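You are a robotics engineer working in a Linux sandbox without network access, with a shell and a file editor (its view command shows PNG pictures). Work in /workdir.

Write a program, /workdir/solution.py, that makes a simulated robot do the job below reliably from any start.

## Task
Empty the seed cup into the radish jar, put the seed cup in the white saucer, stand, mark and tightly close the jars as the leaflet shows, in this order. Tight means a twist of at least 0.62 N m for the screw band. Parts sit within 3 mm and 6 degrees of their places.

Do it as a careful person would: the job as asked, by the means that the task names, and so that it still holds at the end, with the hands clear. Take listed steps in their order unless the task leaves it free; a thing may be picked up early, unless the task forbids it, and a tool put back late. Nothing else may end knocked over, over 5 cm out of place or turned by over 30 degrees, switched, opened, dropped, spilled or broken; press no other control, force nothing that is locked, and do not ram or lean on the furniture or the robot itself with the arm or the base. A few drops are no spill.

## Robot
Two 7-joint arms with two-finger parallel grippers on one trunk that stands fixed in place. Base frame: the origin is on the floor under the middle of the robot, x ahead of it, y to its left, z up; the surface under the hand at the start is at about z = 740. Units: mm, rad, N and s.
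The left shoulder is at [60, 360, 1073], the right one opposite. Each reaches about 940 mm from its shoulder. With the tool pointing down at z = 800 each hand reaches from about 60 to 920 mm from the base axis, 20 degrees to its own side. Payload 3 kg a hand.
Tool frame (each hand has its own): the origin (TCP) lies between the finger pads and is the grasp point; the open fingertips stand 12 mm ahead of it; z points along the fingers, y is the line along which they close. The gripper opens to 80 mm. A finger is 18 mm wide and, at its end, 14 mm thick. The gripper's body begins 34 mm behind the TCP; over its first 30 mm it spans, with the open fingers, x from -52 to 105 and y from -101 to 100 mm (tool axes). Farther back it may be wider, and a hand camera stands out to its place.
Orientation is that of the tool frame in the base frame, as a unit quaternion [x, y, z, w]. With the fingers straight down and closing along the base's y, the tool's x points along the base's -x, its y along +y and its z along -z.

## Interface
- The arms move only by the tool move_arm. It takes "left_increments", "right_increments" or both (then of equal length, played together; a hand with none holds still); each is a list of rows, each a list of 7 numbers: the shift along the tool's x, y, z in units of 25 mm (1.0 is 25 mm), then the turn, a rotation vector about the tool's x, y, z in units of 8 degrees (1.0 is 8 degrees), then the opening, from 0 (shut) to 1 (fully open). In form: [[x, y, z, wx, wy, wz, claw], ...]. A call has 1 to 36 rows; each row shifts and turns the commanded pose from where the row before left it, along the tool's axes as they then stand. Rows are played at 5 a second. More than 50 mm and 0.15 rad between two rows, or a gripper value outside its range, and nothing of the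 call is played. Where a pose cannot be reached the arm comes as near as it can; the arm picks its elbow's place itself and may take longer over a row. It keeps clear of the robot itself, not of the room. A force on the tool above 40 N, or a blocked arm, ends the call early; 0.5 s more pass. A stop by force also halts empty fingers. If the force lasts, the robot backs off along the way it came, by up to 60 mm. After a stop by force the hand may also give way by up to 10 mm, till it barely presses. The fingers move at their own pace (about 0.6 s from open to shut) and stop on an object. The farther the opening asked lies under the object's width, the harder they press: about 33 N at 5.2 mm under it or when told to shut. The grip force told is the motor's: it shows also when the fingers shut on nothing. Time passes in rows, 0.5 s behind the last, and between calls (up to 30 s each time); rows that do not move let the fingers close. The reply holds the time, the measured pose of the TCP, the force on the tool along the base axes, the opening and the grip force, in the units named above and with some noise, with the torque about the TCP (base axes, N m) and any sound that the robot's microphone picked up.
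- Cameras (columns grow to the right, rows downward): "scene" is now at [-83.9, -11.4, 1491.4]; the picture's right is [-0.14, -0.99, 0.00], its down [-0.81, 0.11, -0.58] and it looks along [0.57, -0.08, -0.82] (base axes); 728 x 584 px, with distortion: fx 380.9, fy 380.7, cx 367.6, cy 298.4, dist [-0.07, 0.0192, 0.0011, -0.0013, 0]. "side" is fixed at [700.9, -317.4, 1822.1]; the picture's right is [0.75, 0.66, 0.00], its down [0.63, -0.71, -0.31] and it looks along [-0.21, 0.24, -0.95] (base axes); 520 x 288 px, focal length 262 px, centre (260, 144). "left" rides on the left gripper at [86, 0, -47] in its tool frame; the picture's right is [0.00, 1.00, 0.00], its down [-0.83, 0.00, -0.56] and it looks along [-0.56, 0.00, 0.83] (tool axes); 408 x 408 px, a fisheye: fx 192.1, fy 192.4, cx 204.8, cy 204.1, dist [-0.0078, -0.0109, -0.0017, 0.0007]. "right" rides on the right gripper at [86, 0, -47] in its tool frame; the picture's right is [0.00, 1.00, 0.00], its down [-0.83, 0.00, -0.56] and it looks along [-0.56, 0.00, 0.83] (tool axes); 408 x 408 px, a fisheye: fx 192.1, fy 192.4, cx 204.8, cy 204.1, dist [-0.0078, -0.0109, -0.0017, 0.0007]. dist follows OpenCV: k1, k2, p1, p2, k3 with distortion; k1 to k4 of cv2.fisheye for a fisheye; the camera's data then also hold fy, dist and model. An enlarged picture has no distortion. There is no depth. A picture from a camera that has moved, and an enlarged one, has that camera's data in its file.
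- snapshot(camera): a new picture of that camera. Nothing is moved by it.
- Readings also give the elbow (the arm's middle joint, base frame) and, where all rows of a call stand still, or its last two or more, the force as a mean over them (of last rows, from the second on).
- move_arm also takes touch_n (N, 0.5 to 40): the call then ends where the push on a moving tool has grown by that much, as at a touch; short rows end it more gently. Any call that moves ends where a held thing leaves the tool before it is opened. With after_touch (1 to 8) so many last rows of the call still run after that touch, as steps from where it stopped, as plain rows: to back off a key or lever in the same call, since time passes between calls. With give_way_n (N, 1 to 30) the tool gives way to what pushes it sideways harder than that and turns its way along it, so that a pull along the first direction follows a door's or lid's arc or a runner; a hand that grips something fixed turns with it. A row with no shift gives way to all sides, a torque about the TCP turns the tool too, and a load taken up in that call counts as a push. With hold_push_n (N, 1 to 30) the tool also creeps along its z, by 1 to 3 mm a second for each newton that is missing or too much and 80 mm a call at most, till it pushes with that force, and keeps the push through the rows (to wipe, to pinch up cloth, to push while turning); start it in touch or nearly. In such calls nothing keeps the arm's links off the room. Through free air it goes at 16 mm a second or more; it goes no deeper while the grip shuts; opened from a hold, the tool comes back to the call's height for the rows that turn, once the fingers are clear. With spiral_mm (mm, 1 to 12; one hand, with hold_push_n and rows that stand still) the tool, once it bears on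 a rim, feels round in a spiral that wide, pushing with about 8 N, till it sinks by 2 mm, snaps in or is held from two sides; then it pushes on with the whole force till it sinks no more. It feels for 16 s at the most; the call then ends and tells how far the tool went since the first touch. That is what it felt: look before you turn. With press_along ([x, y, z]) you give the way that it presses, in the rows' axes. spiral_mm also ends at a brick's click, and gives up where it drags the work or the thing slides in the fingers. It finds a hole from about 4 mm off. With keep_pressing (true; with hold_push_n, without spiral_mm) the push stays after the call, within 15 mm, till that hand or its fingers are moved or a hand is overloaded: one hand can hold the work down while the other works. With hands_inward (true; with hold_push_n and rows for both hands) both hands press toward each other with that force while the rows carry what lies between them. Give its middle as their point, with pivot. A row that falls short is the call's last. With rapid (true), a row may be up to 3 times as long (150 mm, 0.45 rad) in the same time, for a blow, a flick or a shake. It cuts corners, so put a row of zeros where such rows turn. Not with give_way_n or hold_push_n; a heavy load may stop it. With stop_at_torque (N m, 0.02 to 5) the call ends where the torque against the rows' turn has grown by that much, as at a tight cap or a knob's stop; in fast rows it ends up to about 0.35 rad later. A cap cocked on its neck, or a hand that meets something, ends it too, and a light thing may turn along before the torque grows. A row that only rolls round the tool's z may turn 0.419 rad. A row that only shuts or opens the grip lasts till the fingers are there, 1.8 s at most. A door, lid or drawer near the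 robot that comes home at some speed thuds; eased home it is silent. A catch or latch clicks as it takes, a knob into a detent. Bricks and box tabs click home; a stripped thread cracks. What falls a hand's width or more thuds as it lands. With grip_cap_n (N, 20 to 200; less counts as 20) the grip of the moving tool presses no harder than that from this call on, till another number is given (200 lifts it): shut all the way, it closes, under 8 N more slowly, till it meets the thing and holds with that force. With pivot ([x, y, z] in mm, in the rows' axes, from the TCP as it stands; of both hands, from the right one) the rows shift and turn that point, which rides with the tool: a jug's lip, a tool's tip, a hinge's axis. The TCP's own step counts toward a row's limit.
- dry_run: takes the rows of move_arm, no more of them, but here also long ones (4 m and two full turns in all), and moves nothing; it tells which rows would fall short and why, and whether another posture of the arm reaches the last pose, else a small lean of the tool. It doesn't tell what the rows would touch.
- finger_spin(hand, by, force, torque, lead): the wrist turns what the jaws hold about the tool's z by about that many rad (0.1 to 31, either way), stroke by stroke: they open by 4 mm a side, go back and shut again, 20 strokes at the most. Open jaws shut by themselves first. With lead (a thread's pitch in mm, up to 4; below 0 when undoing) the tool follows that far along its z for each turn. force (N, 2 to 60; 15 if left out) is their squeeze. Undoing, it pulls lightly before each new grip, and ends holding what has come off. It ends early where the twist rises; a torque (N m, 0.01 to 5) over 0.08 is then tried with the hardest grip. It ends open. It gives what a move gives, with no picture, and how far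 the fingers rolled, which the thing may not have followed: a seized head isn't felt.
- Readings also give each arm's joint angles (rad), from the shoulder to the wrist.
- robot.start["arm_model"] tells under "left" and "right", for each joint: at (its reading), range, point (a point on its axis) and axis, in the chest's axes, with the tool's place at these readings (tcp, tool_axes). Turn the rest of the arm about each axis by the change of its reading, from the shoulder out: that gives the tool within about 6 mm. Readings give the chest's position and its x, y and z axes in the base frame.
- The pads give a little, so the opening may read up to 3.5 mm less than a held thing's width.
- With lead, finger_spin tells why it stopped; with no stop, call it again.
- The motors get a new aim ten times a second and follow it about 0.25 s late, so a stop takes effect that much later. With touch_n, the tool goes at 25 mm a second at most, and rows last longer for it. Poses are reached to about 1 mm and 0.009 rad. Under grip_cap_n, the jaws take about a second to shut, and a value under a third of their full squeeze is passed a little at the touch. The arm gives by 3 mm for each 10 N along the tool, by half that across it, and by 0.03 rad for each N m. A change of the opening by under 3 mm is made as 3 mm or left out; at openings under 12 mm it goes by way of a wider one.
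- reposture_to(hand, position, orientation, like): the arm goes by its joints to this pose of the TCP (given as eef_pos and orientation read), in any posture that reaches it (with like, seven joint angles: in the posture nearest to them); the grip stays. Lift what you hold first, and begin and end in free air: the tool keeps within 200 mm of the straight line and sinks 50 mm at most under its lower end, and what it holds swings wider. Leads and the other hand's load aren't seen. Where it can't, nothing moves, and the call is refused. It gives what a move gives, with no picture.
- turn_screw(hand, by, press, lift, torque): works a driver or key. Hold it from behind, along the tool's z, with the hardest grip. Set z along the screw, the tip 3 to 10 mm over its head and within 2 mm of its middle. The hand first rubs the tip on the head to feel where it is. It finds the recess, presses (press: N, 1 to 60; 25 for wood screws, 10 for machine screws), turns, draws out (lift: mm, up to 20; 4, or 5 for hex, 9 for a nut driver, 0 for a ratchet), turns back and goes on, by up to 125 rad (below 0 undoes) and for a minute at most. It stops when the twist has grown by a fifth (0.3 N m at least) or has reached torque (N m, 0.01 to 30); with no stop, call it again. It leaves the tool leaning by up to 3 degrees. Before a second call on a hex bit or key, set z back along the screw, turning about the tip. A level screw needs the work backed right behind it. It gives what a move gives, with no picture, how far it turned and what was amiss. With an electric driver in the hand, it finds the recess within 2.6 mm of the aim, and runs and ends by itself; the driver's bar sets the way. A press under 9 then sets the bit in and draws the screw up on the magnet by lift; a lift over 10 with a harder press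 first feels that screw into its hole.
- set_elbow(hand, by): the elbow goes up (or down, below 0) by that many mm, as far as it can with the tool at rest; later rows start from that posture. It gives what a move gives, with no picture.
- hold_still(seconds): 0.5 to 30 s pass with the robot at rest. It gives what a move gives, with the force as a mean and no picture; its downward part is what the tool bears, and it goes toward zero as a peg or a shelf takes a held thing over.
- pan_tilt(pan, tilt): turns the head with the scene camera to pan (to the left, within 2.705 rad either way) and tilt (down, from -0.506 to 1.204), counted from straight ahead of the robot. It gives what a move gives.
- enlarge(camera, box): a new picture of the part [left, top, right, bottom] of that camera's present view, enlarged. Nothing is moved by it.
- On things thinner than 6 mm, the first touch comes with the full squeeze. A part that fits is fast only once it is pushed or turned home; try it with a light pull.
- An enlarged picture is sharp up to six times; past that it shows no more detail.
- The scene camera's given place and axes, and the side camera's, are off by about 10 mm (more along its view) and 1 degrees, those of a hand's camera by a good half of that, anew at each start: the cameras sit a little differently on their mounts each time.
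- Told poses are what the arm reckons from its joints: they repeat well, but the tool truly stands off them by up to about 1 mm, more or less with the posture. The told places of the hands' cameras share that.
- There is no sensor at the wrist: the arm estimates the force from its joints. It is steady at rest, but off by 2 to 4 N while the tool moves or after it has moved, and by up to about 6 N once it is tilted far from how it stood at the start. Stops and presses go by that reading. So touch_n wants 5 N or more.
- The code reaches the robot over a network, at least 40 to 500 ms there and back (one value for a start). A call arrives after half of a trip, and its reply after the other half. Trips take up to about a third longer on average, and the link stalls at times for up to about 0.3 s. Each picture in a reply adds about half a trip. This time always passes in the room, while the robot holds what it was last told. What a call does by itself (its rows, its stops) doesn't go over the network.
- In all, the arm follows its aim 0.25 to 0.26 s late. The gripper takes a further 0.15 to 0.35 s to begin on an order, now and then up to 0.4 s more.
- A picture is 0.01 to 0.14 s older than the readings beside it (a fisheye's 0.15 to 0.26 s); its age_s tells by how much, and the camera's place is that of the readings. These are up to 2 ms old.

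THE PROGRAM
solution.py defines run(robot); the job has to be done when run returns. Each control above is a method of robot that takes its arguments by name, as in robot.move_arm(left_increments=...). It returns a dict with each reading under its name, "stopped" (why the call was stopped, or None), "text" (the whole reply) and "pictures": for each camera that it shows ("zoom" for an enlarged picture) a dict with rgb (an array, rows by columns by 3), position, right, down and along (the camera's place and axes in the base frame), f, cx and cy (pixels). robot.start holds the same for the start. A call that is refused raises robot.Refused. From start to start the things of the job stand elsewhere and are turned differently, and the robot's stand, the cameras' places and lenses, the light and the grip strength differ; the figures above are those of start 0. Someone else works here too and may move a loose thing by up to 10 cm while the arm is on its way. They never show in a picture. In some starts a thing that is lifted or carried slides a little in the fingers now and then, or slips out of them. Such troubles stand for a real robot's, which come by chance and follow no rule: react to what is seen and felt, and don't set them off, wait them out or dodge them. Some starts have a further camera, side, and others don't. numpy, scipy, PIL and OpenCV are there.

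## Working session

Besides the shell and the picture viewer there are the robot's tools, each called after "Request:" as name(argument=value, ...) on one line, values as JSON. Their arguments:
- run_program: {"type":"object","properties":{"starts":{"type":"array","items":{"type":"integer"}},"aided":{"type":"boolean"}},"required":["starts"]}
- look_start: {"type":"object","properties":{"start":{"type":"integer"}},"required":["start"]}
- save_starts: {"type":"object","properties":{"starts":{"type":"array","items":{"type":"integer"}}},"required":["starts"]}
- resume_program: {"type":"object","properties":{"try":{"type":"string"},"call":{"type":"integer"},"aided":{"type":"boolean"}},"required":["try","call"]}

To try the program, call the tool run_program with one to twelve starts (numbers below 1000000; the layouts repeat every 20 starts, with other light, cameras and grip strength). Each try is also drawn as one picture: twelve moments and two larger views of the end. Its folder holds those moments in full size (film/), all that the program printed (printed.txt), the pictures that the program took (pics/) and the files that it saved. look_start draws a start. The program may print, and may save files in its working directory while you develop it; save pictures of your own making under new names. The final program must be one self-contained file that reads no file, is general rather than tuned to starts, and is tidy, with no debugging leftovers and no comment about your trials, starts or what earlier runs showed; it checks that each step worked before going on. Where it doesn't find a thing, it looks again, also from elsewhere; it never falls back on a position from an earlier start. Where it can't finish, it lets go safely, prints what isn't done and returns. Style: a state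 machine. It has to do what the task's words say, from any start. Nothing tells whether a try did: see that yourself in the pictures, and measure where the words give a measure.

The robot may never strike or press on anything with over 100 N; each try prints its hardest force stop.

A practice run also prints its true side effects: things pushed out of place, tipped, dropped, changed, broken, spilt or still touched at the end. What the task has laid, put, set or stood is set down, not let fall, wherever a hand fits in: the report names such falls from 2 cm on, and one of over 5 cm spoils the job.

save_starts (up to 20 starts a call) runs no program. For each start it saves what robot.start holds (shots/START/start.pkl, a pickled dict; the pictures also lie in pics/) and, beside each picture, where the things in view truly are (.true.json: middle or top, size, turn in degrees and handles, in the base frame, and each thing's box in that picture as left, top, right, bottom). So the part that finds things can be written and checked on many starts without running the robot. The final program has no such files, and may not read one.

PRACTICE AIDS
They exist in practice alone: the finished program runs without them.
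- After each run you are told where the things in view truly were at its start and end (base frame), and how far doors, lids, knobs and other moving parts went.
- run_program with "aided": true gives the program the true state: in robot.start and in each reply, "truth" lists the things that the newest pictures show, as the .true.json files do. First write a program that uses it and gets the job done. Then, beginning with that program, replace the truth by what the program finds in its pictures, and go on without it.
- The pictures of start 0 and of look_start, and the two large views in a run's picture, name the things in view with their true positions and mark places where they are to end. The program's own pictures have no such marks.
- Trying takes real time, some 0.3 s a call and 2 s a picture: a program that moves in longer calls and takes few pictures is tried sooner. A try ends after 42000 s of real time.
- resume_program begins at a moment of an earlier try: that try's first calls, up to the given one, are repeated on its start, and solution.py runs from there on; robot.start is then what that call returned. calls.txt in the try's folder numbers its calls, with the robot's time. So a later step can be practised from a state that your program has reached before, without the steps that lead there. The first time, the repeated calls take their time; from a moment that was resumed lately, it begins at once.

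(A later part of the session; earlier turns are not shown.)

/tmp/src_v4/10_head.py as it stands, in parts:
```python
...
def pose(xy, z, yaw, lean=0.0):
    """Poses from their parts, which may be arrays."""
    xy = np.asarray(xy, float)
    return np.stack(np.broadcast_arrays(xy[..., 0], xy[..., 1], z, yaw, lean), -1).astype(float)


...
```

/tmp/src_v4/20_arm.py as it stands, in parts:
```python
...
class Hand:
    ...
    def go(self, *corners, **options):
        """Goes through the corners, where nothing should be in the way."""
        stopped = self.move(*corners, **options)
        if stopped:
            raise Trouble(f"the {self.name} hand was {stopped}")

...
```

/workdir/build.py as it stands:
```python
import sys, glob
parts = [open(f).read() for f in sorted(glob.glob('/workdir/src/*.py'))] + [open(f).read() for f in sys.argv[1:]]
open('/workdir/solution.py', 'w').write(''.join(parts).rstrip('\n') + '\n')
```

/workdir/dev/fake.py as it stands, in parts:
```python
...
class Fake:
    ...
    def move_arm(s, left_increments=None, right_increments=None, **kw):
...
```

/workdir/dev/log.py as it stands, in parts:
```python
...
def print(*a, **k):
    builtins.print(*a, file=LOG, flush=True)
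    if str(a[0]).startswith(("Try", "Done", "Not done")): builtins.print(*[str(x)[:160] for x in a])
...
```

```bash
cd /workdir; cat runs/$(ls runs | tail -1)/printed.txt | cut -c1-200
```

```text
(0, 0) hang 17.9
    above  jar [-0.2 -1.8] [752.0, 857.0] t0 reen [-0.4 -0.4] [851.0, 864.0] t0 band [13.7  0.7] [862.0, 914.0] t25 lean -25 [ 0.9 -1.1  2.9]
    0 False  jar [-0.2 -1.8] [752.0, 857.0] t0 reen [-0.4 -0.4] [851.0, 864.0] t0 band [13.7  0.7] [847.0, 898.0] t25 lean -25 [-1.5  1.6  0.8]
    1 False  jar [-0.2 -1.8] [752.0, 857.0] t0 reen [-0.4 -0.4] [851.0, 864.0] t0 band [ 6. -0.] [847.0, 899.0] t25 lean -25 [-1.2  0.3  0.8]
    2 False  jar [-0.2 -1.8] [752.0, 857.0] t0 reen [-1.2  0.1] [851.0, 864.0] t0 band [ 1.  -0.2] [849.0, 886.0] t12 lean -12 [-0.1 -0.4  2.3]
    3 False  jar [-0.2 -1.8] [752.0, 857.0] t0 reen [-1.2  0.1] [851.0, 864.0] t0 band [-0.4 -0.4] [851.0, 881.0] t7 lean -6 [ 0.6 -1.6  1.4]
    open  jar [ 0.4 -1. ] [752.0, 857.0] t0 reen [ 1.  -0.2] [851.0, 864.0] t0 band [ 0.4 -1. ] [852.0, 872.0] t0 lean -6 [ 0.  -0.4  1. ]
    level  jar [ 0.4 -1. ] [752.0, 857.0] t0 reen [ 1.  -0.2] [851.0, 864.0] t0 band [ 0.4 -1. ] [852.0, 872.0] t0 lean 0 [-0.4  0.9  0.1]
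    nudged  jar [ 0.4 -1. ] [752.0, 857.0] t0 reen [ 1.  -0.2] [851.0, 864.0] t0 band [ 0.4 -1. ] [852.0, 872.0] t0 lean 0 [ 0.9 -0.2  0.8]
    nudged  jar [ 0.4 -1. ] [752.0, 857.0] t0 reen [ 0.4 -1. ] [851.0, 864.0] t0 band [ 0.4 -1. ] [852.0, 872.0] t0 lean 0 [1.  0.4 0.1]
    nudged  jar [-0.4 -0.4] [752.0, 857.0] t0 reen [-0.4 -0.4] [851.0, 864.0] t0 band [ 0.4 -1. ] [852.0, 872.0] t0 lean 0 [-0.8 -1.4  1.4]
(2.5, 2) hang 18.1
    above  jar [ 0.7 -1.6] [752.0, 857.0] t0 reen [-1.  -0.6] [851.0, 864.0] t0 band [16.1  1.2] [865.0, 910.0] t25 lean -25 [-2.1  1.5  0.3]
    0 False  jar [ 0.7 -1.6] [752.0, 857.0] t0 reen [-1.  -0.6] [851.0, 864.0] t0 band [15.2  1.7] [850.0, 895.0] t25 lean -25 [-0.1  2.2  0.5]
    1 False  jar [ 0.7 -1.6] [752.0, 857.0] t0 reen [ 0.3 -0.3] [851.0, 864.0] t0 band [7.2 1.7] [850.0, 895.0] t25 lean -25 [-1.6 -1.1  2.5]
    2 False  jar [-0.1 -1.1] [752.0, 858.0] t1 reen [-1.4  0.7] [851.0, 866.0] t2 band [2.2 1. ] [853.0, 888.0] t13 lean -12 [-2.4 -0.9  5.5]
    3 False  jar [ 0.7 -1.6] [752.0, 857.0] t0 reen [0.8 0.6] [851.0, 864.0] t0 band [2.2 1. ] [855.0, 879.0] t3 lean -6 [-1.5  1.2  5.6]
    open  jar [ 0.7 -1.6] [752.0, 857.0] t0 reen [1.7 0.1] [851.0, 864.0] t0 band [1.3 1.5] [850.0, 879.0] t7 lean -6 [ 0.7 -0.7  0.8]
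    level  jar [ 0.7 -1.6] [752.0, 857.0] t0 reen [1.7 0.1] [851.0, 864.0] t0 band [1.3 1.5] [850.0, 879.0] t7 lean 0 [-0.8 -0.5  0.9]
    nudged  jar [ 2.1 -1.2] [752.0, 857.0] t0 reen [1.7 0.1] [851.0, 864.0] t0 band [ 2.1 -1.2] [852.0, 872.0] t0 lean 0 [-0.6  0.7  0. ]
    nudged  jar [ 2.1 -1.2] [752.0, 857.0] t0 reen [ 1.2 -0.7] [851.0, 864.0] t0 band [ 2.1 -1.2] [852.0, 872.0] t0 lean 0 [ 0.2 -0.1  0.4]
    nudged  jar [ 2.1 -1.2] [752.0, 857.0] t0 reen [ 1.2 -0.7] [851.0, 864.0] t0 band [ 2.1 -1.2] [852.0, 872.0] t0 lean 0 [0.1 0.  1. ]
(-2.5, -2) hang 18.0
    above  jar [-0.1 -0.3] [752.0, 857.0] t0 reen [-0.1 -0.3] [851.0, 864.0] t0 band [12.1 -2.3] [865.0, 910.0] t25 lean -25 [-1.7 -1.   1.8]
    0 False  jar [-0.1 -0.3] [752.0, 857.0] t0 reen [-0.5 -1.3] [851.0, 864.0] t0 band [11.7 -3.2] [850.0, 895.0] t25 lean -25 [-0.6  0.   3.4]
    1 False  jar [-1.4 -0.9] [752.0, 859.0] t1 reen [-3.6 -1. ] [851.0, 865.0] t1 band [ 3.6 -1.9] [849.0, 894.0] t25 lean -25 [-0.7 -0.5  2.3]
    2 False  jar [-2.3 -0.5] [751.0, 859.0] t2 reen [-5.4 -2.4] [851.0, 867.0] t4 band [-1.8 -1.8] [852.0, 887.0] t14 lean -12 [0.1 0.5 3.6]
    3 True  jar [-3.6 -1. ] [751.0, 860.0] t3 reen [-6.3 -2. ] [851.0, 867.0] t3 band [-3.1 -2.3] [851.0, 885.0] t14 lean -7 [-0.9 -1.5  3.7]
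    open  jar [-0.5 -1.3] [752.0, 857.0] t0 reen [ 1.7 -1.1] [851.0, 864.0] t0 band [ 4.5 -2.3] [844.0, 885.0] t23 lean -7 [-1.4  0.8  1.1]
    level  jar [-0.5 -1.3] [752.0, 857.0] t0 reen [ 1.7 -1.1] [851.0, 864.0] t0 band [ 4.5 -2.3] [844.0, 885.0] t23 lean 0 [-0.7  1.   1.2]
    nudged  jar [-0.6  1. ] [752.0, 857.0] t0 reen [-2.3 -0.5] [851.0, 864.0] t0 band [-11.    2.2] [838.0, 895.0] t36 lean 0 [-0.8  0.2  2.1]
    nudged  jar [-0.6  1. ] [752.0, 857.0] t0 reen [-1.1  2.3] [851.0, 864.0] t0 band [-7.8  9.5] [836.0, 896.0] t38 lean 0 [-2.1  1.9  1. ]
    nudged  jar [-0.6  1. ] [752.0, 857.0] t0 reen [0.7 1.5] [851.0, 864.0] t0 band [ 3.7 11.1] [836.0, 896.0] t38 lean 0 [-1.  -0.5 -1.2]
```

```bash
cd /workdir
cat > dev/e10.py <<'E'

def run(robot):
    np.set_printoptions(precision=2)
    def show(tag, r):
        s = robot.snapshot(camera="left"); T = s["truth"]
        js = [(t["name"][-4:], t["centre"], t["tilt"], t["yaw"]) for t in T if "centre" in t and t["centre"][2] > 900 and t["name"][-3:] in ("jar", "and")]
        print(tag, "R", np.array(r["right_eef_pos"]), r["right_finger_gap"], r["right_finger_force"], np.array(r["right_contact_force"]), r["right_moment"][2], "L", r["left_finger_gap"], np.array(r["left_contact_force"]), r["left_moment"][2], js, r["stopped"], flush=True)
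    show("start", robot.start)
    robot.enlarge(camera="scene", box=[250, 100, 500, 330])
    for k in range(7):
        show(k, robot.move_arm(right_increments=[[0, 0, 0, 0, 0, 0.25, 0]]))
    robot.enlarge(camera="scene", box=[250, 100, 500, 330]); robot.snapshot(camera="right")
    show("shut", robot.move_arm(right_increments=[[0, 0, 0, 0, 0, 0, 0]]))
    show("open", robot.move_arm(left_increments=[[0, 0, 0, 0, 0, 0, 1]]))
E
python3 build.py dev/res.py dev/e10.py
```

```text
(no output)
```

Request:
resume_program(try="036_start74", call=626, aided=true)

```text
start 74: the program ran to its end; ended at 1122 s after 22 calls; force stops 0; side effects: none; picture: runs/039_start74/film.png
truly, at the start (base frame, mm): seed cup middle [607.0, 176.0, 757.0], turned 173.0 degrees; radish jar middle [736.0, 349.0, 798.0], turned 83.0 degrees; cup saucer top [617.0, 401.0, 750.0], turned 99.0 degrees; wooden jar stand middle [613.0, 60.0, 757.0], turned -8.0 degrees; radish marker middle [741.0, -345.0, 770.0], turned -93.0 degrees; sprouting screen middle [537.0, -181.0, 752.0], turned 115.0 degrees; mung jar middle [715.0, 433.0, 798.0], turned -90.0 degrees; mung marker middle [748.0, -185.0, 770.0], turned -93.0 degrees; sprouting screen middle [545.0, -256.0, 752.0], turned -93.0 degrees; lentil jar middle [540.0, 263.0, 798.0], turned 60.0 degrees; lentil marker middle [745.0, -265.0, 770.0], turned -93.0 degrees; sprouting screen middle [541.0, -344.0, 752.0], turned -93.0 degrees; screw band middle [637.0, -181.0, 756.0], turned 177.0 degrees; screw band middle [638.0, -273.0, 756.0], turned 62.0 degrees; screw band middle [679.0, -362.0, 756.0], turned -162.0 degrees
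truly, at the end (base frame, mm): seed cup middle [617.0, 401.0, 767.0], turned -98.0 degrees; radish jar middle [612.0, -82.0, 773.0], turned 132.0 degrees; cup saucer top [617.0, 401.0, 750.0], turned 99.0 degrees; wooden jar stand middle [613.0, 60.0, 757.0], turned -8.0 degrees; radish marker middle [521.0, 29.0, 776.0], turned -8.0 degrees; sprouting screen middle [700.0, 64.0, 857.0], turned 178.0 degrees; mung jar middle [615.0, 75.0, 804.0], turned -54.0 degrees; mung marker middle [607.0, 18.0, 776.0], turned -8.0 degrees; sprouting screen middle [615.0, 75.0, 857.0], turned -27.0 degrees; lentil jar middle [700.0, 63.0, 804.0], turned 122.0 degrees; lentil marker middle [692.0, 6.0, 776.0], turned -7.0 degrees; sprouting screen middle [580.0, -124.0, 779.0], turned -39.0 degrees; screw band middle [615.0, 75.0, 856.0], turned -112.0 degrees; screw band middle [581.0, -122.0, 778.0], turned 148.0 degrees; screw band middle [700.0, 63.0, 856.0], turned -160.0 degrees; leaflet middle [927.0, 33.0, 873.0], turned -91.0 degrees
start R [ 622.1    1.6 1085.2] 54.3 34.5 [10.   5.6  0.9] 0.87 L 56.4 [-4.9 -3.4  1.6] -0.89 [(' jar', [615.0, -6.0, 1025.0], 6, 78.0), ('band', [615.0, -11.0, 1076.0], 6, -176.0)] None
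0 R [ 622.1    1.3 1086. ] 52.9 30.4 [10.6  5.4  0.1] 0.32 L 56.4 [-8.  -5.4  1.8] -0.19 [(' jar', [615.0, -6.0, 1025.0], 7, 78.0), ('band', [614.0, -12.0, 1076.0], 7, -176.0)] None
1 R [ 623.     1.1 1085.8] 52.4 34.8 [11.8  6.3 -0.9] 0.5 L 56.4 [-9.3 -5.1  1.6] -0.35 [(' jar', [614.0, -7.0, 1025.0], 7, 78.0), ('band', [613.0, -13.0, 1076.0], 7, -176.0)] None
2 R [ 623.2    0.9 1085.8] 51.8 33.8 [12.4  6.4  0.2] 0.46 L 56.7 [-8.5 -4.7  2.6] -0.35 [(' jar', [614.0, -7.0, 1025.0], 7, 78.0), ('band', [613.0, -13.0, 1076.0], 7, -176.0)] None
3 R [ 623.3    0.8 1086.1] 51.6 32.1 [13.2  7.  -0.7] 0.59 L 56.7 [-9.3 -5.6  3.7] -0.48 [(' jar', [614.0, -7.0, 1025.0], 7, 78.0), ('band', [612.0, -13.0, 1076.0], 7, -176.0)] None
4 R [ 622.8    0.3 1086.5] 51.3 30.5 [12.   5.1 -1. ] 0.65 L 57.0 [-8.5 -4.4  3.3] -0.6 [(' jar', [614.0, -7.0, 1026.0], 8, 77.0), ('band', [611.0, -14.0, 1076.0], 8, -177.0)] None
5 R [ 623.3    0.5 1086.4] 51.0 30.7 [12.3  5.4 -0.8] 0.66 L 57.0 [-9.  -5.6  2.6] -0.6 [(' jar', [613.0, -7.0, 1026.0], 8, 77.0), ('band', [611.0, -14.0, 1076.0], 8, -177.0)] None
6 R [ 623.9    0.2 1087. ] 48.6 31.1 [14.   6.7  0.8] -0.05 L 57.5 [-11.1  -5.4   3.3] -0.12 [(' jar', [612.0, -8.0, 1026.0], 9, 78.0), ('band', [609.0, -15.0, 1076.0], 9, -176.0)] None
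shut R [ 623.9    0.3 1087. ] 48.6 31.6 [14.2  7.   0.9] -0.05 L 57.5 [-11.2  -5.5   3.3] -0.09 [(' jar', [612.0, -8.0, 1026.0], 9, 78.0), ('band', [609.0, -15.0, 1076.0], 9, -176.0)] None
open R [ 623.3   -0.  1087.9] 0.0 25.6 [ 1.  -0.2 -1.7] 0.0 L 79.9 [1.7 2.5 2.1] 0.01 [] stopped in row 1 (right hand): the held thing left the tool; the commanded pose is now the measured one
```

```bash
cd /workdir; cat runs/$(ls runs | tail -1)/printed.txt | cut -c1-260; ls runs/$(ls runs | tail -1)/pics | grep png | tail -20
```

```text
start R [ 622.1    1.6 1085.2] 54.3 34.5 [10.   5.6  0.9] 0.87 L 56.4 [-4.9 -3.4  1.6] -0.89 [(' jar', [615.0, -6.0, 1025.0], 6, 78.0), ('band', [615.0, -11.0, 1076.0], 6, -176.0)] None
0 R [ 622.1    1.3 1086. ] 52.9 30.4 [10.6  5.4  0.1] 0.32 L 56.4 [-8.  -5.4  1.8] -0.19 [(' jar', [615.0, -6.0, 1025.0], 7, 78.0), ('band', [614.0, -12.0, 1076.0], 7, -176.0)] None
1 R [ 623.     1.1 1085.8] 52.4 34.8 [11.8  6.3 -0.9] 0.5 L 56.4 [-9.3 -5.1  1.6] -0.35 [(' jar', [614.0, -7.0, 1025.0], 7, 78.0), ('band', [613.0, -13.0, 1076.0], 7, -176.0)] None
2 R [ 623.2    0.9 1085.8] 51.8 33.8 [12.4  6.4  0.2] 0.46 L 56.7 [-8.5 -4.7  2.6] -0.35 [(' jar', [614.0, -7.0, 1025.0], 7, 78.0), ('band', [613.0, -13.0, 1076.0], 7, -176.0)] None
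3 R [ 623.3    0.8 1086.1] 51.6 32.1 [13.2  7.  -0.7] 0.59 L 56.7 [-9.3 -5.6  3.7] -0.48 [(' jar', [614.0, -7.0, 1025.0], 7, 78.0), ('band', [612.0, -13.0, 1076.0], 7, -176.0)] None
4 R [ 622.8    0.3 1086.5] 51.3 30.5 [12.   5.1 -1. ] 0.65 L 57.0 [-8.5 -4.4  3.3] -0.6 [(' jar', [614.0, -7.0, 1026.0], 8, 77.0), ('band', [611.0, -14.0, 1076.0], 8, -177.0)] None
5 R [ 623.3    0.5 1086.4] 51.0 30.7 [12.3  5.4 -0.8] 0.66 L 57.0 [-9.  -5.6  2.6] -0.6 [(' jar', [613.0, -7.0, 1026.0], 8, 77.0), ('band', [611.0, -14.0, 1076.0], 8, -177.0)] None
6 R [ 623.9    0.2 1087. ] 48.6 31.1 [14.   6.7  0.8] -0.05 L 57.5 [-11.1  -5.4   3.3] -0.12 [(' jar', [612.0, -8.0, 1026.0], 9, 78.0), ('band', [609.0, -15.0, 1076.0], 9, -176.0)] None
shut R [ 623.9    0.3 1087. ] 48.6 31.6 [14.2  7.   0.9] -0.05 L 57.5 [-11.2  -5.5   3.3] -0.09 [(' jar', [612.0, -8.0, 1026.0], 9, 78.0), ('band', [609.0, -15.0, 1076.0], 9, -176.0)] None
open R [ 623.3   -0.  1087.9] 0.0 25.6 [ 1.  -0.2 -1.7] 0.0 L 79.9 [1.7 2.5 2.1] 0.01 [] stopped in row 1 (right hand): the held thing left the tool; the commanded pose is now the measured one
679_left.png
680_zoom.png
682_left.png
684_left.png
686_left.png
688_left.png
690_left.png
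692_left.png
694_left.png
695_zoom.png
696_right.png
698_left.png
700_left.png
```

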